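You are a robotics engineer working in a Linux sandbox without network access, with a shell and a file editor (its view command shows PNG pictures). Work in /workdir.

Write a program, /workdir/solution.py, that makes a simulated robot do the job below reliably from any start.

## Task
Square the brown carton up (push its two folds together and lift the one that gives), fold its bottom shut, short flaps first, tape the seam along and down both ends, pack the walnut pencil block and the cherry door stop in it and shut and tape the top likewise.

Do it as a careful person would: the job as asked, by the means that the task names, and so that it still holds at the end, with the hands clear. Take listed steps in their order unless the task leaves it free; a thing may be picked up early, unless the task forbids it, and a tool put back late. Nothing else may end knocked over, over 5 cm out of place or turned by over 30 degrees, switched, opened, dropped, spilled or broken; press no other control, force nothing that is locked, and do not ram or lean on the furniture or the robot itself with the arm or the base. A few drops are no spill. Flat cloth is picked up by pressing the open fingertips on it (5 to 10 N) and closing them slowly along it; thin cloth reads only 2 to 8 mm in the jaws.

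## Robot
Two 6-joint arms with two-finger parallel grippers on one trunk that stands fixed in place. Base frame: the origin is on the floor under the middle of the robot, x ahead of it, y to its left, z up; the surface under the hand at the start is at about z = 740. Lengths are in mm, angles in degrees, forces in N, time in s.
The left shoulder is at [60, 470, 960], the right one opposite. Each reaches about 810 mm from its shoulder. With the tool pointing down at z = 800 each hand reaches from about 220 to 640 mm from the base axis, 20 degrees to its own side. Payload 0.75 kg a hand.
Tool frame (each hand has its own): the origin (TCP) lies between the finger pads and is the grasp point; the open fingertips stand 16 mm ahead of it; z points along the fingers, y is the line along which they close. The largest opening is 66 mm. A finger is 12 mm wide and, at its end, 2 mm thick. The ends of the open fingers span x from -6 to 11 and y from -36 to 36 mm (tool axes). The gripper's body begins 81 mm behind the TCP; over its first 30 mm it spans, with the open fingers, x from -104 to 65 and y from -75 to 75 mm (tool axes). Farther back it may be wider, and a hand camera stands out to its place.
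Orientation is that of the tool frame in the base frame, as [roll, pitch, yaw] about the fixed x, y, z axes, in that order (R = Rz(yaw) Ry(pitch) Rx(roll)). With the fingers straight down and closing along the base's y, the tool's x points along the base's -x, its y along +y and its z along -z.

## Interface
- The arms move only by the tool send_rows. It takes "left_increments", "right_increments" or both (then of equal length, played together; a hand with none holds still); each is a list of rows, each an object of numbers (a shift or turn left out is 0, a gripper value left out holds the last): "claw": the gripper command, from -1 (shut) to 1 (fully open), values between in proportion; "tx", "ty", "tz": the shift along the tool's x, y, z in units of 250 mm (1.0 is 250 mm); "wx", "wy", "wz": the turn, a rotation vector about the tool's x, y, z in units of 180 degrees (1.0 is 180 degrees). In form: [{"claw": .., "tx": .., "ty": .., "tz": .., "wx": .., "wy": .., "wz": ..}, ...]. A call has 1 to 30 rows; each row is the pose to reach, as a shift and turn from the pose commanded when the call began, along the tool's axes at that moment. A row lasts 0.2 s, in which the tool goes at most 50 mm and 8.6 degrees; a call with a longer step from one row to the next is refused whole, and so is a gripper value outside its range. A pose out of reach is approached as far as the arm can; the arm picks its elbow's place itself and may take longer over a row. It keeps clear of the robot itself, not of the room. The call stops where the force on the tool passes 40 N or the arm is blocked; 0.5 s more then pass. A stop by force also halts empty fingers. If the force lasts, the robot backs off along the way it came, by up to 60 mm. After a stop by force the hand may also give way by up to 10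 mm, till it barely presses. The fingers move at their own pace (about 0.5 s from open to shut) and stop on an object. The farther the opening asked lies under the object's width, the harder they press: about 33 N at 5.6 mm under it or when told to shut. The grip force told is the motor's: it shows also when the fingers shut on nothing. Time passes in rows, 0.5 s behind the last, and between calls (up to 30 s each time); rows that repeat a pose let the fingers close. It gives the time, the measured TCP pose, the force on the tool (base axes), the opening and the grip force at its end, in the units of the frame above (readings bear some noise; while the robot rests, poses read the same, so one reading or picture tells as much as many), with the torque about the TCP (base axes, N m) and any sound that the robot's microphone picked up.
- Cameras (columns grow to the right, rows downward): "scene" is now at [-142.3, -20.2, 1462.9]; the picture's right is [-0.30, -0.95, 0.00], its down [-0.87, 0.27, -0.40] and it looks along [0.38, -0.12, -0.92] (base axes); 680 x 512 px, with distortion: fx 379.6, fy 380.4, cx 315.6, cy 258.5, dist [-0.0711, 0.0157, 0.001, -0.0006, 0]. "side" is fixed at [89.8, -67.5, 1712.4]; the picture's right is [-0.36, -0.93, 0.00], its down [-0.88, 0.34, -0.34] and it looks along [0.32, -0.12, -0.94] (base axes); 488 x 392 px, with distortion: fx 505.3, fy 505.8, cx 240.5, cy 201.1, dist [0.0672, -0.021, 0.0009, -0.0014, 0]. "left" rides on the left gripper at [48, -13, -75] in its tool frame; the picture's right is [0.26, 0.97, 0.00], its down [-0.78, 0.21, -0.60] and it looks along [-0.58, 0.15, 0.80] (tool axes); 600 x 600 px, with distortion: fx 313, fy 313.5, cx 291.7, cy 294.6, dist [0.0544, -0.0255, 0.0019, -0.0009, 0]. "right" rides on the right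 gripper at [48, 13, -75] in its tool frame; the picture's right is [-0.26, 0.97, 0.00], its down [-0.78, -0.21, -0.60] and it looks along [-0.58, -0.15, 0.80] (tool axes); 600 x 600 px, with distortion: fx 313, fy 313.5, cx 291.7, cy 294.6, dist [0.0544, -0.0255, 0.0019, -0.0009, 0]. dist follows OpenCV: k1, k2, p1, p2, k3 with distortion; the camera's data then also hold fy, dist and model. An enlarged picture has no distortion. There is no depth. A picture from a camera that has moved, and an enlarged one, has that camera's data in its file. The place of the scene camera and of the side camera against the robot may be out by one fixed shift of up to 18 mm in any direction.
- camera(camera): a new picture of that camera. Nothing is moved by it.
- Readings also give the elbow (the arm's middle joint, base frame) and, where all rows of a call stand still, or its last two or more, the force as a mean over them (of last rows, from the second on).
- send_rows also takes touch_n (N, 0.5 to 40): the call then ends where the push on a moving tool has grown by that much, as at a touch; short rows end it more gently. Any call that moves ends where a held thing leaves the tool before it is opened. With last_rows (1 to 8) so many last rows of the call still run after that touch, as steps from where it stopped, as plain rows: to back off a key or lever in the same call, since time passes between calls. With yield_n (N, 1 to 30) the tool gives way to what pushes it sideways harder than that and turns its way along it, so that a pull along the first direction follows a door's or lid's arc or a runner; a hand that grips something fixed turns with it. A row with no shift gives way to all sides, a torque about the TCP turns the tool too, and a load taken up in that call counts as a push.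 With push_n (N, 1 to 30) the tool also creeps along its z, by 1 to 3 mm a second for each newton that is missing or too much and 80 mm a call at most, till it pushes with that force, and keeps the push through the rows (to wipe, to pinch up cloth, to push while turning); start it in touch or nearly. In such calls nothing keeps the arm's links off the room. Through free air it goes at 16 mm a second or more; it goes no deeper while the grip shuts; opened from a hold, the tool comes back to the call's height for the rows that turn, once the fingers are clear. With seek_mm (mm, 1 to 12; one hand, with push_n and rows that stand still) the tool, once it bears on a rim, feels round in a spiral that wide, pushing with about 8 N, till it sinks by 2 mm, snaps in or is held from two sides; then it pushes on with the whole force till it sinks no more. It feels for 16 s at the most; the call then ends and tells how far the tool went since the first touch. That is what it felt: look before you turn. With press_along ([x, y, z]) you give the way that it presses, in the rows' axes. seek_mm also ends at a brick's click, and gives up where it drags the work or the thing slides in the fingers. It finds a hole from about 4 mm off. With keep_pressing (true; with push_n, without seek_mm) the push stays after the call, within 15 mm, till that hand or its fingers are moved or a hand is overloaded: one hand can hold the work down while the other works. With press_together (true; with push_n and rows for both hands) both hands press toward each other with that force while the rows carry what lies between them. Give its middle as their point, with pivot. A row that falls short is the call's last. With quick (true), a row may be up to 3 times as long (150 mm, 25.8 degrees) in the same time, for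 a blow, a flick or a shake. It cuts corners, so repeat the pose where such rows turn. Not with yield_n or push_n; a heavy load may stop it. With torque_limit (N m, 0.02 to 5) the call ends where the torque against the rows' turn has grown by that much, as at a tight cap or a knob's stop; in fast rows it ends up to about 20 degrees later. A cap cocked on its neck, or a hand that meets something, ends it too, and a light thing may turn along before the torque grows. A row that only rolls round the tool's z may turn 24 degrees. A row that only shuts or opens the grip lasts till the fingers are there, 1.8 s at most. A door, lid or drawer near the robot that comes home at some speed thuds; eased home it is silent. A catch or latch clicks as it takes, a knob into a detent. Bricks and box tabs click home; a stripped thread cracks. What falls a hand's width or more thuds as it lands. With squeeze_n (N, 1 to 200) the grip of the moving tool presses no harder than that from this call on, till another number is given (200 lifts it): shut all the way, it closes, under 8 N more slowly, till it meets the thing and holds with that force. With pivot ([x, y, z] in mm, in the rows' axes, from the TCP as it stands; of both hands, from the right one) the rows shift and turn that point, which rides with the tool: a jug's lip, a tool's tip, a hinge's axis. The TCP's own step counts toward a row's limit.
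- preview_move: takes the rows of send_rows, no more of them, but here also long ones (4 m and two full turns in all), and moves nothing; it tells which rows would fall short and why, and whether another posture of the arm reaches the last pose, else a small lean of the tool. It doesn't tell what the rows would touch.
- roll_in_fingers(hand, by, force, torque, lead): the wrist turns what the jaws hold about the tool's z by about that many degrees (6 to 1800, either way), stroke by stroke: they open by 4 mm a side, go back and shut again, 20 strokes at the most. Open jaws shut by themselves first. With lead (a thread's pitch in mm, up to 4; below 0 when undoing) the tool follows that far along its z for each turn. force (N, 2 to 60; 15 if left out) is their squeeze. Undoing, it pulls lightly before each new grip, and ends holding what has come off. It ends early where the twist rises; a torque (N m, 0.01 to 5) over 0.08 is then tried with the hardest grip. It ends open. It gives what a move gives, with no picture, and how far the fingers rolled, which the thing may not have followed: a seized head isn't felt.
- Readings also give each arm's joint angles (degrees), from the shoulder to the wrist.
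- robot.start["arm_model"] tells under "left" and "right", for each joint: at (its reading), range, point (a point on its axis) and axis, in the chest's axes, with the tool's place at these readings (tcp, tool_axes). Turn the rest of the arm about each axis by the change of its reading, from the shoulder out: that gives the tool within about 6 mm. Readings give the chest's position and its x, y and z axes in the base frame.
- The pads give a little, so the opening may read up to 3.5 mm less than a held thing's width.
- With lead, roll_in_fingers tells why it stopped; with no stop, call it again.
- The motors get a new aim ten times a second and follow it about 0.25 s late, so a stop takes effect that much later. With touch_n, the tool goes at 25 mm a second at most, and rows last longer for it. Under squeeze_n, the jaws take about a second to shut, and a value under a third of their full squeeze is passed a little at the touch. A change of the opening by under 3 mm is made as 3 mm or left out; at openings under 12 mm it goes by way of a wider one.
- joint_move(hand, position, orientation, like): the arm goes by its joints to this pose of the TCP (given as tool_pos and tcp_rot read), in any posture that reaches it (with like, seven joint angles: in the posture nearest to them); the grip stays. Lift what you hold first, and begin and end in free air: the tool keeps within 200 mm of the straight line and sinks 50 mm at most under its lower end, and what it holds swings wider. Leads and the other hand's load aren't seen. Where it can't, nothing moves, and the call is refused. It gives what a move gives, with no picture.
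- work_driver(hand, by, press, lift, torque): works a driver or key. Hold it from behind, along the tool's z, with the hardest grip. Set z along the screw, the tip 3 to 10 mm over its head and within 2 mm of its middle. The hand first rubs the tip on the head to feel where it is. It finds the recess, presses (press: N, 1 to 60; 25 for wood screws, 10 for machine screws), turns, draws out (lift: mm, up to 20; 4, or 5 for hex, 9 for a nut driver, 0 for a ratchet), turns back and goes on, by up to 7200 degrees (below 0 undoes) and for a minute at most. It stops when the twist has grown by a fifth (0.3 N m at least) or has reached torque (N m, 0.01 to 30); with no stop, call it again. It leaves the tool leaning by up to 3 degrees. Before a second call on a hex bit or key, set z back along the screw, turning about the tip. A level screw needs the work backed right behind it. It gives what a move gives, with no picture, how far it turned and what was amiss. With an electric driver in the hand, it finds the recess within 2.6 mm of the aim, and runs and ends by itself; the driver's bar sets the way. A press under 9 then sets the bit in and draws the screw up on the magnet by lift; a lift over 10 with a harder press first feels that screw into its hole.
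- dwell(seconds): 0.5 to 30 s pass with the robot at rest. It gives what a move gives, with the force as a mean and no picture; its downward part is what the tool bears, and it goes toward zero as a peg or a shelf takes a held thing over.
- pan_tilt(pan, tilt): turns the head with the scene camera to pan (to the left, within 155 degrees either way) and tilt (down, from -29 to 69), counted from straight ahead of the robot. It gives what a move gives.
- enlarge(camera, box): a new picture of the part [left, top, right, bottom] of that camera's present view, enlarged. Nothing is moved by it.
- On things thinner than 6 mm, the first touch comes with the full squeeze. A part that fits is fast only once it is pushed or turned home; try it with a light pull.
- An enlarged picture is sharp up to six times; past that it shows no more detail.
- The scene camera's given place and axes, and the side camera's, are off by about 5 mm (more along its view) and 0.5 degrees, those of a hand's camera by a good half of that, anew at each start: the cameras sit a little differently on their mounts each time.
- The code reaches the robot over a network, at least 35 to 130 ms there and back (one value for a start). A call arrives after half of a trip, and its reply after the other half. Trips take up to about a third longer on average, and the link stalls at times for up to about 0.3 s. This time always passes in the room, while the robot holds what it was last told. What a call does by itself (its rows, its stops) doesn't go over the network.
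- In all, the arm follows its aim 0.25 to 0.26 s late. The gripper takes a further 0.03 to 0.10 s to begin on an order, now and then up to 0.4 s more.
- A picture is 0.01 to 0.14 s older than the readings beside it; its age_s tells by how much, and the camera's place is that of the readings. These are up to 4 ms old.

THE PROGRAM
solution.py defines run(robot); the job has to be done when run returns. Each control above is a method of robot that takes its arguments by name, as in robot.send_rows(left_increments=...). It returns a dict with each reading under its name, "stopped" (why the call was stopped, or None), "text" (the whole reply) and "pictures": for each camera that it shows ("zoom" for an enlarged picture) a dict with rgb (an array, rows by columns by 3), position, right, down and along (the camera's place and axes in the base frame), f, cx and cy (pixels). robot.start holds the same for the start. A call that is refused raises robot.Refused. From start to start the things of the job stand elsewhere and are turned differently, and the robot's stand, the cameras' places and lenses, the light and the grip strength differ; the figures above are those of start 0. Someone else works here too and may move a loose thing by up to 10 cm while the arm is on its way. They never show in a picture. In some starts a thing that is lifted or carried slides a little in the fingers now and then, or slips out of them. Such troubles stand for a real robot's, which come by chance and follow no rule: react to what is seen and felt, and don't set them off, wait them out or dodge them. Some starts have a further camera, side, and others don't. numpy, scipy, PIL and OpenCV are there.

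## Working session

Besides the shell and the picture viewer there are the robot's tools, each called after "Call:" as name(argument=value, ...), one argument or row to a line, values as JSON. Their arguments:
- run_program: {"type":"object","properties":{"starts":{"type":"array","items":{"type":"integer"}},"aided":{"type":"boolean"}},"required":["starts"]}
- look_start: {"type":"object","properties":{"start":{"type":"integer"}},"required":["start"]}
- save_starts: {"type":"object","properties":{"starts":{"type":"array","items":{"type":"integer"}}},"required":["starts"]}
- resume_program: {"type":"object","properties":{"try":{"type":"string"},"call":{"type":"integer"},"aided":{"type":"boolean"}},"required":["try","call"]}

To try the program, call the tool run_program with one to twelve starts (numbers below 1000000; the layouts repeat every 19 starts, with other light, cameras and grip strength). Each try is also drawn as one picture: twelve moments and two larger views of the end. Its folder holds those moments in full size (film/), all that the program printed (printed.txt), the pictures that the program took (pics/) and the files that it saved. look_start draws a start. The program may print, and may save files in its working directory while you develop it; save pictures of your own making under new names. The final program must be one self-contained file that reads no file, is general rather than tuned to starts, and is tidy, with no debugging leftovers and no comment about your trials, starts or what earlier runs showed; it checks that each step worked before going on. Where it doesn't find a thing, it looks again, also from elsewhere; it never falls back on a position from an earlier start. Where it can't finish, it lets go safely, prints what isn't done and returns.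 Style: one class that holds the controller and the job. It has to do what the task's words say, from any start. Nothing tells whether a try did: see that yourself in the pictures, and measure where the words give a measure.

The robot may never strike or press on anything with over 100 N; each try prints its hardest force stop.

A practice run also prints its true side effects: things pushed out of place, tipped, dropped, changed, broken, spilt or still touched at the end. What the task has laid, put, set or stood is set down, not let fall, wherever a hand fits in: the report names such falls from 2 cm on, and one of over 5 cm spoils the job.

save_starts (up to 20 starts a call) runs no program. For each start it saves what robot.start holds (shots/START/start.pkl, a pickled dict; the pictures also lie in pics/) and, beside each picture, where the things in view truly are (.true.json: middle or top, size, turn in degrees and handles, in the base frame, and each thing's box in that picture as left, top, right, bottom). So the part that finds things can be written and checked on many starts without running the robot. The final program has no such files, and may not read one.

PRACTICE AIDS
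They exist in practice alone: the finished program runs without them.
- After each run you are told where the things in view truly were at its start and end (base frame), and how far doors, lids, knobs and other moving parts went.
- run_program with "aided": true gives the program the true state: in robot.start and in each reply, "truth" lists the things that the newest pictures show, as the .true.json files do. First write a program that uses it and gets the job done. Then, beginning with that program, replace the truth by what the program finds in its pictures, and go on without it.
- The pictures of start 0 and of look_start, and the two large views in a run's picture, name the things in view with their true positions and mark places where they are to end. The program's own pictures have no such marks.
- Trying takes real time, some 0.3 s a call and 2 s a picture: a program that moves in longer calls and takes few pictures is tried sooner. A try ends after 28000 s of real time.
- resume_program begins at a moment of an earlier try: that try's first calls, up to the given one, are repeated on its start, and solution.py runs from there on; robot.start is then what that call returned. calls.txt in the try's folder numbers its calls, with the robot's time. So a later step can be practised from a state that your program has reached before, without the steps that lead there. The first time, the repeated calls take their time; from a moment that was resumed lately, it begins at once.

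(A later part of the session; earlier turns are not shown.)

```bash
cd /workdir; cat src/p5.py src/p9.py
```

```text
    # ------------------------------------------------------------ squaring the carton

    def survey(self):
        self.call('pan_tilt', pan=-12, tilt=52)
        self.park()
        self.view('scene')
        for name in SEARCH:
            self.find(name)

    def expect(self, angles):
        self.things['carton'] = bent(self.things['carton'], angles)

    def fold_way(self, hand, carton):
        """A hand's poses above, beside and at its fold of the flat carton, with its tips on the table."""
        along, floor = carton['pose'][1][:, 0], carton['pose'][0] * LEVEL + TABLE * UP
        if hand == 'left':
            out = -along
            poses = [tip_at(floor - (LONG + 3) * along, pointing(heading(along) + skew, 52, roll))
                     for skew in (10, -10, 28, -28, 42) for roll in (-90, 90)]
        else:
            out = along
            poses = [tip_at(floor + (LONG + 2 * SHORT + 3 + 17 * sin(dip) * .65) * along, pointing(heading(along) + 160, dip), 11)
                     for dip in (56, 66)]
        return self.choose(hand, ([shifted(pose, 12 * out + 35 * UP), shifted(pose, 12 * out), pose] for pose in poses),
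                           ('carton', 'table', 'arm'), 0)

    def squaring_place(self):
        """The pose of the flat carton that leaves the most room for the hands, and for leaning it over."""
        best, chosen = 0., None
        for x, y in sorted(itertools.product((370, 395, 420), range(-235, 0, 15)), key=lambda at: math.dist(at, (395, -100))):
            flat = lying('carton', x, y, -90)
            merit = distance([skin(boxes_of(bent(flat, {0: shear}))) for shear in (FLAT, 145)], self.thing_boxes('carton')).min() / 25
            for hand in HANDS:
                way = merit > best + .1 and self.fold_way(hand, flat)
                merit = min(merit, self.ease(hand, way, ('carton', 'table', 'arm'), 0)) if way else 0.
            if merit > best + .1:
                best, chosen = merit, flat['pose']
        if not chosen:
            raise RuntimeError('there is no room to square the carton')
        return chosen

    def sliding_route(self, carton, goal):
        """The poses by which the flat carton slides to a goal, well clear of the other things."""
        middle, others = middle_of(carton), self.thing_boxes('carton')
        turn, shift = turn_of(goal[1] @ carton['pose'][1].T), middle_of(dict(carton, pose=goal)) - middle
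        cloud = (skin(boxes_of(carton), 25) - carton['pose'][0]) @ carton['pose'][1]
        routes = [[shifted(swung(carton['pose'], middle, turned * turn), shift * [ahead, aside, 0])
                   for ahead, aside, turned in np.vstack([np.linspace((0, 0, 0), via, 5), np.linspace(via, (1, 1, 1), 5)[1:]])]
                  for via in itertools.product((.5, 0, 1), repeat=3)]
        return max(routes, key=lambda route: np.round(np.log(np.maximum(
            distance([cloud @ R.T + p for p, R in route], others, 30.), 1)).sum()))

    def drag(self, goal):
        """Slide the flat carton under the shut fingertips; with the right hand alone if the left can't reach it."""
        carton = self.things['carton']

        def way(hand, route, along):
            tips = [(p + along * R[:, 0]) * LEVEL + (TABLE + 3 * CARD) * UP for p, R in route]
            tips = [tips[0] + 45 * UP] + tips + [tips[-1] + 45 * UP]
            return self.choose(hand, ([tip_at(tip, pointing(-np.sign(SHOULDER[hand][1]) * bearing, dip), 11) for tip in tips]
                                      for dip in (62, 50, 40) for bearing in (70, 50, 90)), ('carton', 'table', 'arm'), 0)

        route = self.sliding_route(carton, goal)
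        ways = {'left': way('left', route, -60), 'right': way('right', route, 155)}
        if not all(ways.values()):
            shift = middle_of(dict(carton, pose=goal)) - middle_of(carton)
            ways = {'right': way('right', self.sliding_route(carton, shifted(carton['pose'], shift)), SHORT)}
        if not all(ways.values()):
            raise RuntimeError('the carton is out of reach')
        for hand in ways:
            self.travel(hand, ways[hand][0], 0)
        self.still_there('carton', 8)
        self.move(10, **{hand: ways[hand][1] for hand in ways})
        felt = self.press(**dict.fromkeys(ways, -11 * UP))
        self.move(12, **{hand: [shifted(pose, felt[hand]) for pose in ways[hand][2:-1]] for hand in ways})
        self.things['carton'] = dict(carton, pose=(goal if len(ways) > 1 else shifted(carton['pose'], shift)))
        self.relax(**{hand: ways[hand][-1] for hand in ways})
        self.park()

    def bring_near(self):
        """Bring the flat carton to where both hands reach its folds."""
        for name in SEARCH:
            self.find(name)
        goal = self.squaring_place()
        for _ in range(4):
            if self.steps(self.find('carton', shift=12., turn=6.)['pose'], goal, 15, 5) == 1:
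                return
            self.drag(goal)
        raise RuntimeError('the carton does not slide into place')

    def pop_open(self):
        """Push the flat carton's folds together and lift the one that gives."""
        if self.find('carton', folds=12.)['bends'][0] > 12:
            return
        along, ways = self.things['carton']['pose'][1][:, 0], {hand: self.fold_way(hand, self.things['carton']) for hand in HANDS}
        if not all(ways.values()):
            raise RuntimeError('the folds are out of reach')
        for hand in HANDS:
            self.travel(hand, ways[hand][0], 0)
        self.still_there('carton', 4)
        self.move(8, **{hand: ways[hand][1] for hand in HANDS})
        self.press(left=-7 * UP, right=-7 * UP)
        floor = {hand: self.tip(hand, self.pose(hand))[2] for hand in HANDS}

        def skimming(hand, height, share):
            place, R = between(*ways[hand][1:], share)
            return place * LEVEL + (self.aim(hand)[0][2] + .8 * (floor[hand] + height - self.tip(hand, self.pose(hand))[2])) * UP, R

        for heights in ((1.5, 1.5), (1.5, 3.5), (3.5, .5)):
            self.relax(4, **{hand: shifted(self.aim(hand), 4 * UP) for hand in HANDS})
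            for share in (0, .2, .4, 1):
                self.move(4, **{hand: skimming(hand, height, share) for hand, height in zip(HANDS, heights)})
            start = self.aim('right')
            for force, lift in ((12, 0), (18, 9), (24, 17), (26, 26)):
                push = force * unit(360 * along + lift * UP)
                self.move(3, {'left': push, 'right': -push}, left=self.aim('left'), right=shifted(start, lift * UP))
            self.expect({0: 10})
            if self.see('carton', folds=8.) and self.things['carton']['bends'][0] > 6:
                break
            self.expect({0: FLAT})
            self.move(3, {'left': 8 * along, 'right': -8 * along}, left=self.aim('left'), right=start)
        else:
            raise RuntimeError('no fold of the carton gives')

        def lifted(shear):
            return shifted(start, 2 * SHORT * ((cos(shear) - 1) * along + sin(shear) * UP) - 3 * UP)

        for shear, force in ((25, 15), (38, 9), (52, 5), (66, 2)):
            self.move(8, {'left': force * along, 'right': -force * along}, left=self.aim('left'), right=lifted(shear))
        self.bear(left=0 * along)
        self.relax(8, right=[lifted(shear) for shear in (55, 45, 35, 25)] + [shifted(lifted(22), 25 * along + up * UP) for up in (0, 70)])
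        self.expect({0: 28})

    def lean_over(self, seconds):
        """Take the lying carton's upper right fold between the right hand's open fingers, and hold its walls
        leaning the other way for a while, so that the folds take a set."""
        carton, peak = self.things['carton'], 134.
        (origin, R), shear = carton['pose'], carton['bends'][0]
        along, braced = R[:, 0], shear < 70

        def at(angle, above=0., back=0., axes=None):
            axes = way[0][1] if axes is None else axes
            inset = 17 + min(9, (13.6 * cos(angle) - CARD) / sin(angle)) - back
            tip = origin + (LONG + 2 * SHORT * cos(angle) - inset) * along + (2 * SHORT * sin(angle) + CARD + above) * UP
            return tip_at(tip, axes, sideways=12 * np.sign(axes[2, 1]))

        way = self.choose('right', ([at(shear, 45, 50, axes)] + [at(angle, 0, 0, axes) for angle in np.linspace(shear, peak, 5)]
                                    for skew in (170, 155, 185) for roll in (-90, 90)
                                    for axes in [pointing(heading(along) + skew, 45, roll)]), ('carton', 'arm'), 24)
        brace = braced and self.fold_way('left', carton)
        if not way or brace is None:
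            raise RuntimeError('the walls are out of reach')
        if braced and self.steps(self.aim('left'), brace[2], 12, 60) > 1:
            self.travel('left', brace[0], 0)
            self.move(6, left=[shifted(pose, 3 * UP) for pose in brace[1:]])
        self.travel('right', way[0], 24)
        self.still_there('carton')
        self.move(10, right=at(shear, 6, 40))
        self.settle('right')
        self.move(6, right=[at(shear, 6, 12), at(shear)])
        for angle, force in ((shear + 10, 10), (55, 7), (72, 6), (88, 5)) if braced else ():
            push = force * unit(2 * (LONG + SHORT * cos(angle)) * along + 2 * SHORT * sin(angle) * UP)
            self.move(6, {'left': push * LEVEL, 'right': -push}, left=self.aim('left'), right=at(max(angle, shear + 10)))
        self.bear(right=-3 * along - 20 * UP)
        self.expect({0: 90})
        if braced:
            self.relax(20, left=[shifted(self.aim('left'), up * UP - out * along) for out, up in ((12, 10), (50, 110))])
            self.park('left')
        self.move(6, {'right': -12 * UP}, right=[at(98), at(106)])
        self.move(8, {'right': -5 * UP}, right=[at(angle) for angle in np.linspace(106, peak, 5)[1:]])
        self.call('dwell', seconds=seconds)
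        self.move(8, {'right': 0 * UP}, right=[at(angle, up, up) for angle, up in zip(np.linspace(peak, 90, 5), (0, 4, 8, 12, 20))])
        self.move(15, right=at(90, 60, 60))

    def square(self):
        """Bend the opened carton's folds until it stays square."""
        for attempt in range(7):
            shear = self.find('carton', folds=12., shift=12.)['bends'][0]
            if shear > 89 - attempt:
                self.squared = True
                return self.park()
            self.lean_over(float(np.clip((90 - shear) / 2, 1, 4 + attempt)))
        raise RuntimeError('the carton does not stay square')

    # ------------------------------------------------------------ turning the carton

    def free_spot(self, wanted, radius, *spared):
        """The place on the table nearest to the wanted one that has so much room around it."""
        shifts = np.array([(x, y, 0) for x in range(-40, 41, 10) for y in range(-100, 101, 10)])
        room = distance((wanted + shifts)[:, None] + np.outer([TABLE + 15, TABLE + 35], UP), self.thing_boxes(*spared), radius)
        return wanted + shifts[np.argmin(norm(shifts * [1.5, 1, 0]) - 6 * room)]

    def standing_place(self):
        return self.free_spot(np.array([395., -150., 0.]), 160., 'carton')

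    def stand_up(self):
        """Pinch the lying carton's upper near flap, lift it till it hangs, and set it down with that mouth up."""
        carton = self.find('carton', folds=2.)
        if abs(carton['pose'][1][2, 1]) > .7:
            return
        ahead = unit(carton['pose'][1][:, 1] * np.sign(carton['pose'][1][0, 1]) * LEVEL)
        left, corners = np.cross(UP, ahead), np.vstack(corners_of(carton))
        grip = max((pose[0] for pose in part_poses(carton)[4:]), key=lambda hinge: hinge @ (UP - ahead)) - 42 * ahead
        depth, axes = ((corners - grip) @ ahead).max(), frame(cos(22) * ahead + sin(22) * left, -left)
        upright = spin(-heading(ahead) * UP) @ spin(90 * left)
        end = (self.standing_place() + upright @ (grip - middle_of(carton))) * LEVEL + (TABLE + depth) * UP

        def at(tilt, share, height):
            return tip_at((grip + share * (end - grip)) * LEVEL + height * UP, spin(-share * heading(ahead) * UP) @ spin(tilt * left) @ axes)

        start = at(22, 0, grip[2] - 6)
        self.travel('right', shifted(start, 6 * UP - 65 * ahead), FULL_OPENING)
        self.still_there('carton')
        self.move(12, right=start)
        self.move(4, opening={'right': 0.}, right=at(22, 0, grip[2] + 10))
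        self.grasp('right', .8, 8)
        self.move(14, right=[at(tilt, share, TABLE + 14 + depth * sin(tilt) + 156 * cos(tilt))
                             for tilt, share in ((22, 0), (35, .25), (50, .5), (70, .8), (90, 1))])
        self.move(5, right=at(90, 1, end[2] - 2))
        self.things['carton'] = dict(carton, pose=(end + upright @ (carton['pose'][0] - grip), upright @ carton['pose'][1]))
        self.grip(right=40.)
        self.nudge(15, right=-75 * self.aim('right')[1][:, 2])
        self.park()
        if abs(self.find('carton', shift=15., turn=6., folds=4.)['pose'][1][2, 1]) < .7:
            raise RuntimeError('the carton does not stand')

    def swivel(self, bearing, place):
        """Turn and shift the shut carton on the table, stroke by stroke, between the two hands' shut fingertips.
        They take its weight, or it would only rock."""
        for stroke in range(8):
            carton = self.find('carton', shift=12., turn=8.)
            middle, now = middle_of(carton), heading(carton['pose'][1][:, 0])
            left_over, shift = wrap(bearing - now - 60) + 60, (place - middle) * LEVEL
            if abs(left_over) < 6 and norm(shift) < max(20, 7 * stroke):
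                return self.park()
            strokes = [(start, np.clip(start + 1.15 * left_over, least, most), (LONG, SHORT)[k % 2] + CARD)
                       for least, most in ((45, 152), (55, 142), (55, 130)) for k in range(4) for start in [(now + 90 * k) % 360] if 35 < start < 160]
            for start, end, half in sorted(strokes, key=lambda s: .05 * abs(s[0] - 100) - (s[1] - s[0]) * np.sign(left_over)):
                def at(hand, dip, share, gap, height):
                    angle, side = start + share * (end - start), np.sign(SHOULDER[hand][1])
                    axes = pointing(-72 + .45 * (angle - 108) if hand == 'left' else 50 + .55 * (angle - 50), dip)
                    return tip_at(middle + share * shift + side * (half + gap) * toward(angle) + height * UP, axes, -6)

                stages = [(0, 24, 70), (0, 20, 8), *((k / 8, 0, 30 if 1 < k < 7 else 8) for k in range(9)), (1, 20, 8), (1, 30, 80)]
                ways = {hand: self.choose(hand, ([at(hand, dip, *stage) for stage in stages] for dip in dips), ('carton', 'arm'), 0)
                        for hand, dips in zip(HANDS, ((49, 54, 59), (42, 48)))}
                if all(ways.values()):
                    break
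            else:
                raise RuntimeError('the carton cannot be turned here')
            for hand in HANDS:
                self.travel(hand, ways[hand][0], 0)
            self.still_there('carton', 8)
            self.move(12, **{hand: ways[hand][1:3] for hand in HANDS})
            self.bear(left=-7 * toward(start), right=7 * toward(start))
            for first, push in ((3, 7 * toward((start + end) / 2)), (7, 7 * toward(end))):
                self.move(8, {'left': -push, 'right': push}, **{hand: ways[hand][first:first + 4] for hand in HANDS})
            self.things['carton'] = dict(carton, pose=shifted(swung(carton['pose'], middle, .87 * (end - start) * UP), shift))
            self.relax(15, **{hand: ways[hand][-2:] for hand in HANDS})
        raise RuntimeError('the carton does not turn')

    def roll_over(self):
        """Lift the carton between the shut fingertips, beside the tape, and lay it on its side with its mouth to the robot."""
        carton = self.find('carton', shift=12., turn=6.)
        if carton['pose'][1][2, 1] > -.7:
            return
        middle, flaps = middle_of(carton), mouth(carton)
        left, end = flaps['left']['out'], self.standing_place() + (TABLE + SHORT + CARD) * UP
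        top = (middle + end) / 2 * LEVEL + (TABLE + 165) * UP
        stages = [(middle + share * (top - middle), tilt) for share, tilt in ((0, 0), (.5, 0), (.6, 8), (.8, 18), (1, 35), (1, 55))]
        stages += [(top + share * (end - top), tilt) for share, tilt in ((.2, 70), (.45, 82), (.6, 90), (1, 90))]

        def at(hand, axes, place, tilt, gap=0.):
            out, turn = np.sign(SHOULDER[hand][1]) * left, spin(tilt * left)
            point = place + (LONG + CARD + gap) * out + 48 * turn @ flaps['near']['out']
            return touching(point, out, turn @ axes)

        def carried(place, tilt):
            return dict(carton, pose=shifted(swung(carton['pose'], middle, tilt * left), place - middle))

        # The fingertips only hold if they meet the walls nearly square
        slants = [size * (cos(dip) * flaps['far']['out'] - sin(dip) * UP) for size in (.27, .34) for dip in (45, 30, 60)]
        ways = {hand: self.choose(hand, ([at(hand, axes, middle + 30 * UP, 0, 35), at(hand, axes, middle, 0, 20)]
                                         + [at(hand, axes, *stage) for stage in stages]
                                         + [at(hand, axes, end, 90, 22), at(hand, axes, end + 50 * UP, 90, 40)]
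                                         for slant in slants for roll in (0, 180, 40, -40, 140, -140)
                                         for axes in [frame(slant - np.sign(SHOULDER[hand][1]) * left, slant) @ spin(roll * UP)]),
                                  ('carton', 'arm'), 0) for hand in HANDS}
        if not all(ways.values()):
            raise RuntimeError('the carton cannot be rolled over here')
        for hand in HANDS:
            self.travel(hand, ways[hand][0], 0)
        self.still_there('carton')
        self.move(10, **{hand: ways[hand][1:3] for hand in HANDS})
        self.bear(left=-17 * left, right=17 * left)
        self.move(8, **{hand: ways[hand][3] for hand in HANDS})
        self.things['carton'] = carried(*stages[1])
        if not self.see('carton', resting=False, lift=10., tilt=3.) or middle_of(self.things['carton'])[2] < middle[2] + 8:
            self.move(8, **{hand: ways[hand][2] for hand in HANDS})
            self.things['carton'] = carton
            raise RuntimeError('the carton does not come up')
        self.move(10, **{hand: ways[hand][4:-2] for hand in HANDS})
        self.things['carton'] = carried(end, 90)
        self.relax(10, **{hand: ways[hand][-2:] for hand in HANDS})
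        self.park()
        if self.find('carton', shift=15., turn=6.)['pose'][1][2, 1] < -.7:
            raise RuntimeError('the carton did not roll over')


    # ------------------------------------------------------------ the job

    def withdraw(self, hand):
        """Take a hand away from what it touches; what it holds, it keeps."""
        pinching = not self.held[hand] and not self.opening[hand] and self.width(hand) > .8
        self.follow({hand: [self.joints(hand)] * 3}, {hand: np.zeros(3)}, {hand: self.width(hand) + 26} if pinching else None)
        start = self.aim(hand)
        if self.clearances(hand, [self.goal[hand]], self.obstacles(hand))[0] < CLEARANCE:
            ways = [[start, shifted(start, up * UP - back * start[1][:, 2])] for back, up in ((70, 10), (50, 50), (0, 80), (40, 130), (30, 0))]
            tracks = [tracks[hand] for tracks in (self.tracks({hand: way}, 12) for way in ways) if tracks]
            if tracks:
                self.follow({hand: max(tracks, key=lambda track: np.minimum(self.clearances(hand, track, self.obstacles(hand)), 30).mean())})

    def put_away(self):
        """Set down what the hands hold, and take them clear."""
        if self.holds('right') == 'tape gun':
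            self.put_gun_back()
        for hand in HANDS:
            if self.held[hand]:
                self.set_down(hand, self.taken_at[hand])
        self.park()

    def back_off(self):
        """After a mishap: come clear of everything, as far as that can be done."""
        for step in [functools.partial(self.withdraw, hand) for hand in ('right', 'left')] + [self.put_away] * 2:
            try:
                step()
            except (RuntimeError, self.robot.Refused) as trouble:
                print('While backing off:', trouble)

    def plan(self):
        """The stages of the job. Each step first looks at what is left to do, so a stage can be begun again."""
        def sealing(end):
            tape = (self.shut_long_flaps, self.take_gun, self.tape_half)
            return [('fold the short %s flaps' % end, self.crease_short_flaps, self.fold_short_flaps),
                    ('shut the %s and tape half of it' % end, self.fold_near_flap, self.fold_far_flap, *tape),
                    ('put the tape gun back', self.return_gun),
                    ('tape the other half of the %s' % end, self.face_untaped_end, *tape),
                    ('put the tape gun back', self.return_gun)]

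        return [('find the things', self.survey),
                ('calibrate the arms roughly', functools.partial(self.calibrate, 4)),
                ('bring the carton within reach', self.bring_near),
                ('calibrate the arms', functools.partial(self.calibrate, 8)),
                ('square the carton up', self.pop_open, self.square),
                ('stand the carton on its top', self.stand_up),
                *sealing('bottom'),
                ('turn the carton over', self.roll_over, self.stand_up),
                ('pack the pencil block and the door stop', self.pack),
                *sealing('top'),
                ('leave the top sealed', functools.partial(self.check_tape, 'left', 'right'))]

    def run(self):
        stages = self.plan()
        for k, (words, *steps) in enumerate(stages):
            for _ in range(ATTEMPTS):
                try:
                    for step in steps:
                        step()
                    break
                except (RuntimeError, self.robot.Refused) as trouble:
                    print('Trying to %s: %s' % (words, trouble))
                    self.back_off()
            else:
                print('Not done: ' + '; '.join(stage[0] for stage in stages[k:]))
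                return
        print('The carton is packed and taped.')
```

```bash
cd /workdir; cat src/p2.py src/p4.py
```

```text
# ---------------------------------------------------------------- shapes of the things


def brown(c):
    return ramp(c[..., 1], .03, .09) * ramp(c[..., 2], .1, .2) * ramp(c[..., 0], 3.3, 3.7)


def walnut(c):
    return (ramp(c[..., 1], .12, .2) * ramp(c[..., 1], .5, .42) * ramp(c[..., 2], .1, .17) * ramp(c[..., 2], .55, .45)
            * ramp(c[..., 0], 4.85, 4.6))


def cherry(c):
    return ramp(c[..., 1], .29, .36) * ramp(c[..., 2], .22, .3) * ramp(c[..., 2], .65, .55) * ramp(c[..., 0], 3.6, 4.)


def shaded_wood(c):
    """Either wood, in a picture whose colours are told as differences from the card around it."""
    return ramp(c[..., 1] - .55 * c[..., 2], .02, .08)


def red(c):
    return ramp(c[..., 1] - c[..., 2], .15, .3) * ramp(c[..., 1], .25, .4)


def amber(c):
    return ramp(c[..., 1], .12, .22) * ramp(c[..., 2], .2, .35)


def black(c):
    return ramp(c[..., 0], 4.8, 4.4)


def mirror(c):
    return np.ones(c.shape[:-1])


def white(c):
    return ramp(np.abs(c[..., 1]) + np.abs(c[..., 2]), .3, .2) * ramp(c[..., 0], 4.5, 4.8)


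def solid(corners, colour, creases=False, step=9.):
    """A convex body: its face planes, and points strewn along its edges with the two faces that meet there."""
    corners = np.array(corners, float)
    planes = np.unique(ConvexHull(corners).equations.round(5) + 0., axis=0)
    on = np.abs(corners @ planes[:, :3].T + planes[:, 3]) < .02
    points, tangents, faces = [], [], []
    for (a, on_a), (b, on_b) in itertools.combinations(zip(corners, on), 2):
        pair, length = np.flatnonzero(on_a & on_b), norm(b - a)
        if len(pair) == 2 and length > 4.5:
            count = max(1, int(length / step))
            points += [a + (b - a) * (k + .5) / count for k in range(count)]
            tangents += [(b - a) / length] * count
            faces += [pair] * count
    sharp = planes[faces][:, :, :3].prod(1).sum(1) < .8
    return dict(corners=corners, planes=planes, points=np.array(points), tangents=np.array(tangents),
                faces=np.array(faces), crease=sharp & creases, colour=colour, box=block(*zip(corners.min(0), corners.max(0))))


def cuboid(x, y, z):
    return list(itertools.product(x, y, z))


def cylinder(x, y, radius, heights, sides=24):
    return [(x + radius * cos(a), y + radius * sin(a), z) for a in np.arange(sides) * 360 / sides for z in heights]


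LONG, SHORT, CARD, FLAP = 105., 75., 3.4, 75.5  # half sizes inside the carton, card thickness, flap length
HINGE = (50.8, 47.2)  # the long and the short flaps' hinges, from the carton's middle
FLAT = 2.  # the angle at the flat carton's folds
ROLLER, ROLLER_RADIUS = np.array([141., -50., 0.]), 11.  # in the gun's axes: x to its nose, z up as it lies
HANDLE, NOSE = np.array([-87., -17.7, 0.]), np.array([152., -50., -25.])
SHAPES = {
    'carton': [solid(cuboid((-a, a), (-b, b), (-CARD / 2, CARD / 2)), brown)
               for a, b in [(LONG, HINGE[0])] * 2 + [(SHORT, HINGE[1])] * 2]
    + [solid(cuboid((-a, a), (0, FLAP), (-CARD / 2, CARD / 2)), brown) for a in [103.5, 103.5, 71.5, 71.5] * 2],
    'pencil block': [solid(cuboid((-55, 55), (-22, 22), (-19, 19)), walnut, True, 6)],
    'door stop': [solid([(x, y, z) for x, z in ((-60, -17), (-60, 17), (-47, 17), (60, -14), (60, -17)) for y in (-19, 19)],
                        cherry, True, 6)],
    'tape gun': [solid([c for x, y, z in (((-152, -25), 7.5, 13.5), ((-149, -28), 10.5, 13.5), ((-149, -28), 7.5, 16.5))
                        for c in cuboid(x, (-17.7 - y, -17.7 + y), (-z, z))], red, False, 6),
                 solid(cylinder(36, 9.6, 52.5, (-24.5, 24.5)), amber, True),
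                 solid(cylinder(36, 9.6, 36, (-25.5, 25.5)), red),
                 solid(cylinder(*ROLLER[:2], ROLLER_RADIUS, (-25, 25), 12), black),
                 solid([(x, y, z) for x, y in ((-38, 21), (-38, -33), (140, -55), (147, -50), (65, 20)) for z in (-27.5, -25.5)], mirror)],
    'leaflet': [solid([(x, y + d, z) for x in (-210, 210) for y, z in ((-76, -132), (76, 132)) for d in (0, 2)],
                      white, False, 20)],
}
RESTING_HEIGHT = {'carton': CARD, 'pencil block': 19., 'door stop': 17., 'tape gun': 27.5, 'leaflet': 132.}


def lying(name, x, y, yaw):
    """A thing as it lies on the table at the start. The carton's bends are its folds' angle and its eight flaps'."""
    bends = np.r_[FLAT, np.zeros(8)] if name == 'carton' else np.zeros(0)
    return dict(name=name, pose=(np.array([x, y, TABLE + RESTING_HEIGHT[name]]), spin(yaw * UP)), bends=bends)


def ways_to_lie(name, x, y, yaw):
    """A thing as it lies at the start, and on the other sides on which it may come down if it falls."""
    thing = lying(name, x, y, yaw)
    position, R = thing['pose']
    rolls = {'pencil block': (90,), 'door stop': (90, -90), 'tape gun': (180,)}.get(name, ())
    return [thing] + [grounded(dict(thing, pose=(position, R @ spin(roll * AHEAD)))) for roll in rolls]


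def varied(thing, change):
    """A thing after a shift, a turn and a change of its bends."""
    position, R = thing['pose']
    return dict(thing, pose=(position + change[:3], spin(change[3:6]) @ R), bends=thing['bends'] + change[6:])


def bent(carton, angles):
    """The carton with some of its bends, given by their places, set anew."""
    return dict(carton, bends=np.array([angles.get(k, angle) for k, angle in enumerate(carton['bends'])], float))


def part_poses(thing):
    """The poses of a thing's bodies. The carton's own pose is its front wall's, with x along it and y from bottom
    to top; its bodies are the front, back, left and right wall, then their bottom flaps, then their top flaps."""
    if thing['name'] != 'carton':
        return [thing['pose']] * len(SHAPES[thing['name']])
    origin, R = thing['pose']
    along, up, inward = R.T
    s, c = sin(thing['bends'][0]), cos(thing['bends'][0])
    side, normal = c * along + s * inward, c * inward - s * along
    poses = [(origin + SHORT * side + offset + n * CARD / 2, np.array([R @ [m[2], 0, -m[0]], up, n]).T)
             for offset, n in ((-SHORT * side, -inward), (SHORT * side, inward), (-LONG * along, normal), (LONG * along, -normal))
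             for m in [n @ R]]
    for k, angle in enumerate(thing['bends'][1:]):
        (middle, wall), end, s, c = poses[k % 4], 1 if k > 3 else -1, sin(angle), cos(angle)
        poses.append((middle + end * HINGE[k % 4 > 1] * up, wall @ [[end, 0, 0], [0, end * c, end * s], [0, -s, c]]))
    return poses


def middle_of(thing):
    return np.mean([pose[0] for pose in part_poses(thing)[:4]], axis=0)


def grounded(thing):
    """The thing as it rests on the table, with one of its axes upright."""
    R = thing['pose'][1]
    upright = R[:, np.abs(R[2]).argmax()]
    thing = dict(thing, pose=swung(thing['pose'], middle_of(thing), np.degrees(np.cross(upright * np.sign(upright[2]), UP))))
    return dict(thing, pose=shifted(thing['pose'], (TABLE - np.vstack(corners_of(thing))[:, 2].min()) * UP))


def mouth(carton):
    """The standing carton's upper flaps by side: each one's place in bends, its hinge's middle and outward normal."""
    first, poses, flaps = 8 if carton['pose'][1][2, 1] > 0 else 4, part_poses(carton), {}
    for k in range(4):
        normal = poses[k][1][:, 2]
        side = ('far' if normal[0] > 0 else 'near') if k < 2 else ('left' if normal[1] > 0 else 'right')
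        flaps[side] = dict(index=first + k - 3, hinge=poses[first + k][0], out=normal, angle=carton['bends'][first + k - 3])
    return flaps


def on_flap(flap, angle, reach, off=0.):
    """For a flap folded in by an angle: a point so far from its hinge and off its outer face, the way from
    the hinge to its edge, and its outer face's normal."""
    edgeward, normal = cos(angle) * UP - sin(angle) * flap['out'], cos(angle) * flap['out'] + sin(angle) * UP
    return flap['hinge'] + reach * edgeward + (CARD / 2 + off) * normal, edgeward, normal


def boxes_of(thing):
    """The room that a thing takes up."""
    if thing['name'] == 'leaflet':
        return placed(thing['pose'], [(np.zeros(3), spin(60 * AHEAD), np.array([210., 153., 4.]))])
    return [placed(pose, [body['box']])[0] for pose, body in zip(part_poses(thing), SHAPES[thing['name']])]


def colours_of(thing):
    return [thing.get('colour', body['colour']) for body in SHAPES[thing['name']]]


def corners_of(thing):
    return [body['corners'] @ R.T + p for (p, R), body in zip(part_poses(thing), SHAPES[thing['name']])]


# ---------------------------------------------------------------- fitting shapes to pictures


def log_colours(rgb):
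    """Brightness, red over green and green over blue, as logarithms: the ratios hardly change with the light.
    Where the red is overexposed, it is guessed from the rest."""
    smooth = cv2.GaussianBlur(rgb.astype(np.float32), (0, 0), .8)
    r, g, b = np.log(smooth + 6).transpose(2, 0, 1)
    excess = r - g - .55 * (g - b)
    return np.dstack([(r + g + b) / 3, r - g + ramp(smooth[..., 0], 240, 254) * np.maximum(1.5 * excess, -excess), g - b])


def project(lens, camera, points):
    """Pixel places of points; the camera is a pose whose axes are right, down and along the view."""
    fx, fy, cx, cy, k1, k2, p1, p2 = lens
    Q = (points - camera[0]) @ camera[1]
    depth = np.maximum(Q[..., 2], 1.)
    x, y = Q[..., 0] / depth, Q[..., 1] / depth
    r = np.minimum(x * x + y * y, 2.2)
    k = 1 + k1 * r + k2 * r * r
    return np.stack([fx * (x * k + 2 * p1 * x * y + p2 * (r + 2 * x * x)) + cx,
                     fy * (y * k + p1 * (r + 2 * y * y) + 2 * p2 * x * y) + cy], -1)


def sample(image, pixels, border=cv2.BORDER_REPLICATE):
    pixels = pixels.astype(np.float32)
    return cv2.remap(image, pixels[..., 0], pixels[..., 1], cv2.INTER_LINEAR, borderMode=border)


def hidden(points, eye, normals, offsets):
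    """Which points a convex body, given by its face planes, hides from the eye."""
    out, slope = points @ normals.T + offsets, (eye - points) @ normals.T
    slope[np.abs(slope) < 1e-9] = 1e-9
    at = -out / slope
    return np.maximum(np.where(slope < 0, at, 0).max(1), 2 / norm(eye - points)) < np.where(slope > 0, at, 1).min(1)


def shadowed(points, eye, boxes):
    """Which points lie behind any of the boxes."""
    behind = np.zeros(len(points), bool)
    for middle, R, half in boxes:
        if (np.abs((eye - middle) @ R) > half).any():
            normals = np.vstack([R.T, -R.T])
            behind |= hidden(points, eye, normals, -normals @ middle - np.tile(half, 2))
    return behind


def in_place(poses, bodies, points):
    positions, axes = (np.array(v)[bodies] for v in zip(*poses))
    return np.einsum('nij,nj->ni', axes, points) + positions


def outline(thing, eye, screens):
    """The points of a thing's edges that show from the eye: their bodies, and places and tangents in those."""
    shape, poses, found = SHAPES[thing['name']], part_poses(thing), []
    for k, (body, (p, R)) in enumerate(zip(shape, poses)):
        facing = (body['planes'] @ np.r_[R.T @ (eye - p), 1] > 0)[body['faces']]
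        keep = (facing[:, 0] != facing[:, 1]) | (facing[:, 0] & body['crease'])
        if thing['name'] == 'carton':  # a crease that is hardly bent doesn't show
            straight, y = np.abs(thing['bends'][1:]) < 15, body['points'][:, 1]
            keep &= ~((np.abs(y) > HINGE[k > 1] - .1) & straight[k + 4 * (y > 0)] if k < 4 else (y < .1) & straight[k - 4])
        found.append((np.full(keep.sum(), k), body['points'][keep], body['tangents'][keep]))
    bodies, points, tangents = (np.concatenate(v) for v in zip(*found))
    places = in_place(poses, bodies, points)
    seen = ~shadowed(places, eye, screens)
    for k, (body, (p, R)) in enumerate(zip(shape, poses)):
        normals = body['planes'][:, :3] @ R.T
        seen &= (bodies == k) | ~hidden(places, eye, normals, body['planes'][:, 3] - normals @ p + .2 * (len(shape) < 12) - .2)
    return bodies[seen], points[seen], tangents[seen]


def probe(view, model, x, spread):
    """Where a picture should show edges, their outward normals, and how they move with each unknown."""
    thing, camera = model(x, view)
    shape, poses, lens = SHAPES[thing['name']], part_poses(thing), view['lens']
    bodies, points, tangents = outline(thing, camera[0], view['screens'])
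    places = in_place(poses, bodies, points)
    pixels, depth = project(lens, camera, places), (places - camera[0]) @ camera[1][:, 2]
    along, scale = project(lens, camera, in_place(poses, bodies, points + tangents)) - pixels, lens[0] / np.maximum(depth, 1)
    ok = ((pixels > 3) & (pixels < np.array(view['log'].shape[1::-1]) - 4)).all(1) & (depth > 25) & (norm(along) > .25 * scale)
    if ok.sum() < 4:
        return None
    bodies, points, pixels, along = bodies[ok], points[ok], pixels[ok], along[ok] / norm(along[ok])[:, None]
    middles = np.array([body['corners'].mean(0) for body in shape])[bodies]
    inward = project(lens, camera, in_place(poses, bodies, points + .05 * (middles - points))) - pixels
    normals = along @ [[0, 1], [-1, 0]]
    normals *= np.where((inward * normals).sum(1) > 0, -1, 1)[:, None]
    slopes = []
    for column in spread.T:
        other, moved = model(x + .02 * column, view)
        slopes.append(((project(lens, moved, in_place(part_poses(other), bodies, points)) - pixels) * normals).sum(1) / .02)
    return dict(log=view['log'], pixels=pixels, normals=normals, along=along, slopes=np.array(slopes).T, scale=scale[ok],
                colours=np.array(colours_of(thing))[bodies])


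def edge_profile(p, reach):
    """Contrast along each probe's normal, and how well the colour on its inner side suits the body."""
    across = p['pixels'][:, None] + p['normals'][:, None] * np.arange(-reach - 4, reach + 5.)[:, None]
    strip = sum(sample(p['log'], across + k * p['along'][:, None]) for k in (-4, -2, 0, 2, 4)) / 5
    contrast = norm((strip[:, 5:-3] - strip[:, 3:-5]) * [.5, 1.2, .7])
    inner, suits = (strip[:, :-8] + strip[:, 1:-7]) / 2, np.zeros_like(contrast)
    for colour in set(p['colours']):
        suits[p['colours'] == colour] = colour(inner[p['colours'] == colour])
    strength = contrast ** 2 / (contrast ** 2 + .03 ** 2) * suits * (contrast >= maximum_filter1d(contrast, 3, axis=1))
    return contrast, strength


def narrow(probes, mean, cov, rng, rounds=8, count=900):
    """Narrow a cloud of guesses down to those whose edges lie on edges of the pictures."""
    root = np.linalg.cholesky(cov)
    slopes = np.vstack([p['slopes'] for p in probes]) @ root
    sizes, modes = np.linalg.eigh(slopes.T @ slopes / len(slopes))
    felt = sizes >= min(.05, sizes[-1])
    slopes, basis, rest = slopes @ modes[:, felt], root @ modes[:, felt], root @ modes[:, ~felt]
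    reach = int(np.clip(3 * norm(slopes).max(), 8, 110))
    strength = np.vstack([edge_profile(p, reach)[1] for p in probes])
    blurred = np.array([np.minimum(gaussian_filter1d(strength, w, axis=1, mode='constant') * w * 2.5,
                                   maximum_filter1d(strength, 4 * w + 1, axis=1)) for w in (1, 2, 4, 8, 16, 32)], np.float32)
< truncated lines 297-302 >
...@ slopes.T).astype(int) + reach, 0, 2 * reach) + rows * (2 * reach + 1)
        score = min(.25, 60 / len(rows)) * table[index].sum(1) - .5 * ((guesses @ basis.T + mean) ** 2).sum(1)
        best = guesses[np.argsort(-score)[:count // 12]]
        centre, cloud = best.mean(0), .75 * np.cov(best.T).reshape(cloud.shape) + .25 * cloud
    return basis @ centre, 3 * basis @ cloud @ basis.T + rest @ rest.T + .004 * np.eye(len(mean))


def polish(probes, mean, width):
    """One least-squares step onto the nearest edges. Also gives the covariance and how well each point hit."""
    reach, found = int(3 * width + 2), []
    for p in probes:
        contrast, strength = edge_profile(p, reach)
        a, b, c = contrast[:, :-2], contrast[:, 1:-1], contrast[:, 2:]
        at = np.arange(1 - reach, reach) + np.clip(.5 * (a - c) / np.minimum(a - 2 * b + c, -1e-6), -.5, .5)
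        merit = strength[:, 1:-1] * np.exp(-.5 * (at / (width * np.maximum(1, p['scale'] / 1.5))[:, None]) ** 2)
        best = np.arange(len(merit)), merit.argmax(1)
        found.append((at[best], merit[best], np.hypot(.7, .9 * p['scale'])))
    offsets, hits, noise = (np.concatenate(v) for v in zip(*found))
    slopes, weights = np.vstack([p['slopes'] for p in probes]), hits * (hits > .1) / noise ** 2 / 4
    cov = np.linalg.inv(slopes.T @ (slopes * weights[:, None]) + np.eye(len(mean)))
    return cov @ (slopes.T @ (weights * offsets) - mean), cov, hits


def fit(views, model, start, spread, sweeps=2):
    """Fit unknowns to pictures. model(x, view) gives a thing and the camera; the prior is start + spread @ noise.
    The result's match is the share of the expected edge points that were found."""
    spread = spread[:, spread.any(0)]
    rng, z, cov = np.random.default_rng(0), np.zeros(spread.shape[1]), np.eye(spread.shape[1])
    for width in [0] * sweeps + [2.5, 1.8, 1.5, 1.5]:
        probes = [p for p in (probe(view, model, start + spread @ z, spread) for view in views) if p]
        if not probes:
            return dict(x=start, cov=spread @ spread.T, match=0., hits=0.)
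        if width:
            step, cov, hits = polish(probes, z, width)
        else:
            step, cov = narrow(probes, z, cov, rng)
        z = z + step
    return dict(x=start + spread @ z, cov=spread @ cov @ spread.T, match=hits.sum() / max(len(hits), 25), hits=hits.sum())


def likely_places(view, camera, thing, reach, turns, count=5, cell=4.):
    """Copies of a thing, shifted over the table and turned, whose silhouette has its colours and stands out."""
    middle, eye, pad = middle_of(thing), camera[0], 380
    cells = np.array([np.arange(-r - pad, r + pad + 1, cell) for r in reach], object)
    grid = np.stack(np.meshgrid(*cells, [0], indexing='ij'), -1)[:, :, 0].astype(float) + middle
    picture = sample(view['log'], project(view['lens'], camera, grid), cv2.BORDER_CONSTANT)
    colours, size, found = colours_of(thing), int(2 * pad / cell) + 1, []
    maps = {colour: colour(picture).astype(np.float32) for colour in set(colours)}
    for turn in turns:
        guess, masks = dict(thing, pose=swung(thing['pose'], middle, turn * UP)), np.zeros((size, size), np.uint8)
        for k, corners in sorted(enumerate(corners_of(guess)), key=lambda body: body[1][:, 2].max()):
            flat = eye + (corners - eye) * ((middle[2] - eye[2]) / (corners[:, 2:] - eye[2]))
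            cv2.fillConvexPoly(masks, cv2.convexHull(np.rint((flat - middle + pad)[:, 1::-1] / cell).astype(np.int32)), k + 1)
        ring = (cv2.dilate(masks, np.ones((11, 11))) > 0) & (cv2.dilate(masks, np.ones((3, 3))) == 0)
        score = 0
        for colour, image in maps.items():
            inside = np.isin(masks, [k + 1 for k, own in enumerate(colours) if own is colour])
            kernel = inside / (masks > 0).sum() - ring / ring.sum() * inside.sum() / (masks > 0).sum()
            score = score + cv2.matchTemplate(image, kernel.astype(np.float32), cv2.TM_CCORR)
        for i, j in np.argwhere(score == cv2.dilate(score, np.ones((15, 15)))):
            found.append((score[i, j], turn, np.array([i * cell - reach[0], j * cell - reach[1], 0])))
    chosen = []
    for score, turn, shift in sorted(found, key=lambda f: -f[0])[:200]:
        if all(norm(shift - s) > 25 or abs(wrap(turn - t)) > 25 for t, s in chosen):
            chosen.append((turn, shift))
    return [dict(thing, pose=shifted(swung(thing['pose'], middle, turn * UP), shift)) for turn, shift in chosen[:count]]


    # ------------------------------------------------------------ looking

    def view(self, camera, thing=None):
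        """Take a picture. The scene camera's is enlarged around the thing, if one is given."""
        if camera == 'scene' and thing:
            pixels = project(self.overview['lens'], self.camera_pose(self.overview), np.vstack(corners_of(thing)))
            size = np.array(self.overview['log'].shape[1::-1])
            half = size * np.clip(((np.ptp(pixels, axis=0) + 50) / size).max(), 1 / 5, 1) / 2
            centre = np.clip((pixels.min(0) + pixels.max(0)) / 2, half, size - half)
            box = np.rint(np.r_[centre - half, centre + half]).astype(int).tolist()
            picture = self.call('enlarge', camera=camera, box=box)['pictures']['zoom']
        else:
            picture = self.call('camera', camera=camera)['pictures'][camera]
        U, _, V = np.linalg.svd(np.column_stack([picture['right'], picture['down'], picture['along']]))
        lens = (picture['f'], picture.get('fy', picture['f']), picture['cx'], picture['cy'], *picture.get('dist', [0] * 4)[:4])
        view = dict(camera=camera, log=log_colours(picture['rgb']), lens=lens, pose=(np.array(picture['position']), U @ V))
        view['screens'] = [BASE_PLATE] + self.thing_boxes(*[thing['name']] if thing else SEARCH)
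        for hand in HANDS:
            view['screens'] += self.arm_boxes(hand)[:6 if hand == camera else None]
        if camera in HANDS:
            view['joints'] = self.joints(camera)
            view['pose'] = compose(invert(forward(camera, view['joints'])[0]), view['pose'])
            return view
        if not thing:
            self.overview = dict(view, cast=self.colour_cast(view))
        return dict(view, log=view['log'] - self.overview['cast'])

    def colour_cast(self, view):
        """How the head's picture differs from the usual in brightness and colour, told by the robot's grey base plate."""
        plate = np.array(list(itertools.product((60, 100, 140), range(-250, 251, 50), [833.])))
        colours = sample(view['log'], project(view['lens'], self.camera_pose(view), plate)[None])[0]
        return (np.median(colours, axis=0) - (4.27, 0, 0)).astype(np.float32)

    def camera_pose(self, view, errors=None):
        errors = self.errors if errors is None else errors
        error = errors[ERRORS_OF[view['camera']]][-6:]
        pose = view['pose'][0] + error[:3], spin(error[3:]) @ view['pose'][1]
        return pose if view['camera'] == 'scene' else compose(self.arm(view['camera'], view['joints'], errors)[0], pose)

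    def fitted(self, views, thing, spread):
        """The thing as it best fits the pictures, and how well. spread tells how it may differ from the guess."""
        views = [dict(view, seen_from=self.camera_pose(view)) for view in views]
        spread = np.diag(spread) if np.ndim(spread) == 1 else spread
        result = fit(views, lambda x, view: (varied(thing, x), view['seen_from']), np.zeros(len(spread)), spread)
        return varied(thing, result['x']), result['match']

    @staticmethod
    def slack(thing, shift=7., turn=3., lift=1., tilt=.3, folds=.3, flaps=.5):
        """A spread for a fit. flaps counts for the carton's upper flaps, if it stands."""
        spread = [shift, shift, lift, tilt, tilt, turn]
        if thing['name'] == 'carton':
            top_up = thing['pose'][1][2, 1]
            spread += [folds] + [flaps if top_up < .7 else .5] * 4 + [flaps if top_up > -.7 else .5] * 4
        return np.array(spread)

    def flaps_swept(self, views, carton):
        """Try each upper flap through its whole range; their edges are too faint to guide the fit of the whole."""
        def merit(guess):
            probes = [probe(view, lambda x, v: (guess, self.camera_pose(v)), np.zeros(1), np.zeros((1, 1))) for view in views]
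            return sum((polish([p], np.zeros(1), 1.5)[2] - .4).sum() for p in probes if p)

        for side in ('near', 'far', 'left', 'right'):
            flap = mouth(carton)[side]
            if side in HANDS and mouth(carton)['far']['angle'] > 60:  # it is covered
                continue
            angles = np.arange(-24, 126 if side in HANDS else 94, 3.)
            if side == 'near':  # from the head it looks the same on both sides of 50 degrees
                angles = angles[(angles > 50) == (flap['angle'] > 50)]
            best = max(angles, key=lambda angle: merit(bent(carton, {flap['index']: angle})) - abs(angle - flap['angle']) / 25)
            carton = bent(carton, {flap['index']: best})
        return carton

    def see(self, name, cameras=('scene',), resting=True, **slack):
        """Look at a thing where it is expected, and note how it is; tells whether it was there."""
        guess = grounded(self.things[name]) if resting else self.things[name]
        views = [self.view(camera, guess) for camera in cameras]
        thing, match = self.fitted(views, guess, self.slack(guess, **slack))
        if slack.get('flaps', 0) > 5 and abs(thing['pose'][1][2, 1]) > .7 and match > .25:
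            thing, match = self.fitted(views, self.flaps_swept(views, thing), self.slack(thing, 1., .5, .5, .1, .5, 1.5))
        if match >= LEAST_MATCH[name]:
            self.things[name] = thing
        return match >= LEAST_MATCH[name]

    def search(self, guesses, reach, turns, view, **slack):
        """Search a picture for a thing around guesses of it; tells whether it was found. A match that would be
        mostly hidden counts for little."""
        name, slack, camera = guesses[0]['name'], dict(slack, shift=9., turn=5., lift=2.), self.camera_pose(view)
        view = dict(view, screens=view['screens'] + self.thing_boxes(name))
        tried = [self.fitted([view], place, self.slack(place, **slack)) for guess in guesses
                 for place in likely_places(view, camera, guess, reach, turns)]
        tried = [(thing, match * ramp(shadowed(skin(boxes_of(thing)), camera[0], view['screens']).mean(), .9, .5)) for thing, match in tried]
        thing, match = max(tried, key=lambda found: found[1])
        if match >= LEAST_MATCH[name]:
            self.things[name] = thing
        return match >= LEAST_MATCH[name]

    def guesses_of(self, name):
        """How a known thing may now lie, apart from a shift and a turn: the carton may have sprung or rolled."""
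        thing = grounded(self.things[name])
        if name != 'carton':
            return [thing]
        if not self.squared:
            return [thing] + [bent(thing, {0: shear}) for shear in (FLAT, 20, 40, 60, 80, 100)]
        return [grounded(dict(thing, pose=swung(thing['pose'], middle_of(thing), roll * thing['pose'][1][:, 0]))) for roll in (0, 90, -90)]

    def find(self, name, **slack):
        """Find a thing that rests on the table: where it was, near there, anywhere, and with the arms out of the way."""
        for attempt in range(3):
            known, (place, reach, turns) = name in self.things, SEARCH[name]
            if known and self.see(name, **slack):
                return self.things[name]
            view = self.view('scene')
            if not known:
                self.search([lying(name, *place)], reach, turns, view, **slack)
            elif not self.search(self.guesses_of(name), (150, 150), range(-48, 49, 8), view, **slack) and name != 'carton':
                self.search(ways_to_lie(name, *place), reach, range(0, 360, 12), view, **slack)
            if name in self.things and self.see(name, **slack):
                return self.things[name]
            self.stand_aside(attempt)
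        raise RuntimeError('the %s is not to be seen' % name)

    def stand_aside(self, attempt):
        """Take the free hands out of the head's view, to another place each time."""
        for hand in HANDS:
            if not self.held[hand] and not self.push[hand].any():
                self.travel(hand, shifted(PARKED[hand], attempt * (np.sign(SHOULDER[hand][1]) * 110 * LEFT + 40 * UP)), exact=False)

    def still_there(self, name, tolerance=5., **slack):
        """Look again just before touching a thing; fail if it was moved meanwhile."""
        before = self.things[name]
        if not self.see(name, **slack) or self.steps(before['pose'], self.things[name]['pose'], tolerance, tolerance) > 1:
            raise RuntimeError('the %s is no longer where it was' % name)

    def calibrate(self, count):
        """Find the errors of the arms' readings and of the cameras from views of the flat carton."""
        carton, size = self.find('carton'), len(self.errors)
        views = [self.view('scene', carton)]
        for hand in HANDS:
            for bearing, dip, roll in CALIBRATION_VIEWS[hand][:count]:
                R, side = pointing(bearing, dip, roll), np.sign(SHOULDER[hand][1])
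                way = self.choose(hand, ([tip_at(middle_of(carton) + side * aside * LEFT - far * R[:, 2], R)]
                                         for aside in (40, 110, 180) for far in (150, 200, 260, 330)
                                         if far * sin(dip) > 105), opening=FULL_OPENING)
                if way:
                    self.travel(hand, way[0], FULL_OPENING, exact=False)
                    views.append(self.view(hand, carton))
            self.park(hand)
            self.still_there('carton', 2.5)

        def model(x, view):
            camera, wobble = self.camera_pose(view, x[:size]), x[size + 15:]
            return varied(carton, x[size:size + 15]), (camera[0] + wobble[:3], spin(wobble[3:]) @ camera[1])

        start = np.r_[self.errors, np.zeros(21)]
        prior = block_diag(np.linalg.cholesky(self.errors_cov), np.diag(self.slack(carton, 25., 2., 0., 0., .2, 0.)), np.zeros((6, 6)))
        x, cov, good = start, prior @ prior.T, []
        for view in views:
            sizes, modes = np.linalg.eigh(cov[:-6, :-6])
            spread = block_diag(modes * np.sqrt(np.where(sizes > 1e-6, sizes, 0)), np.diag([1.] * 3 + [.2] * 3))
            result = fit([view], model, np.r_[x[:-6], np.zeros(6)], spread, 3)
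            if result['match'] > LEAST_MATCH['carton']:
                x, cov = result['x'], result['cov']
                good.append(view)
        if min(sum(view['camera'] == hand for view in good) for hand in HANDS) < count // 2 - 1:
            raise RuntimeError('too few good views of the carton')
        self.errors, self.errors_cov = x[:size], cov[:size, :size]
        self.things['carton'] = varied(carton, x[size:size + 15])
```

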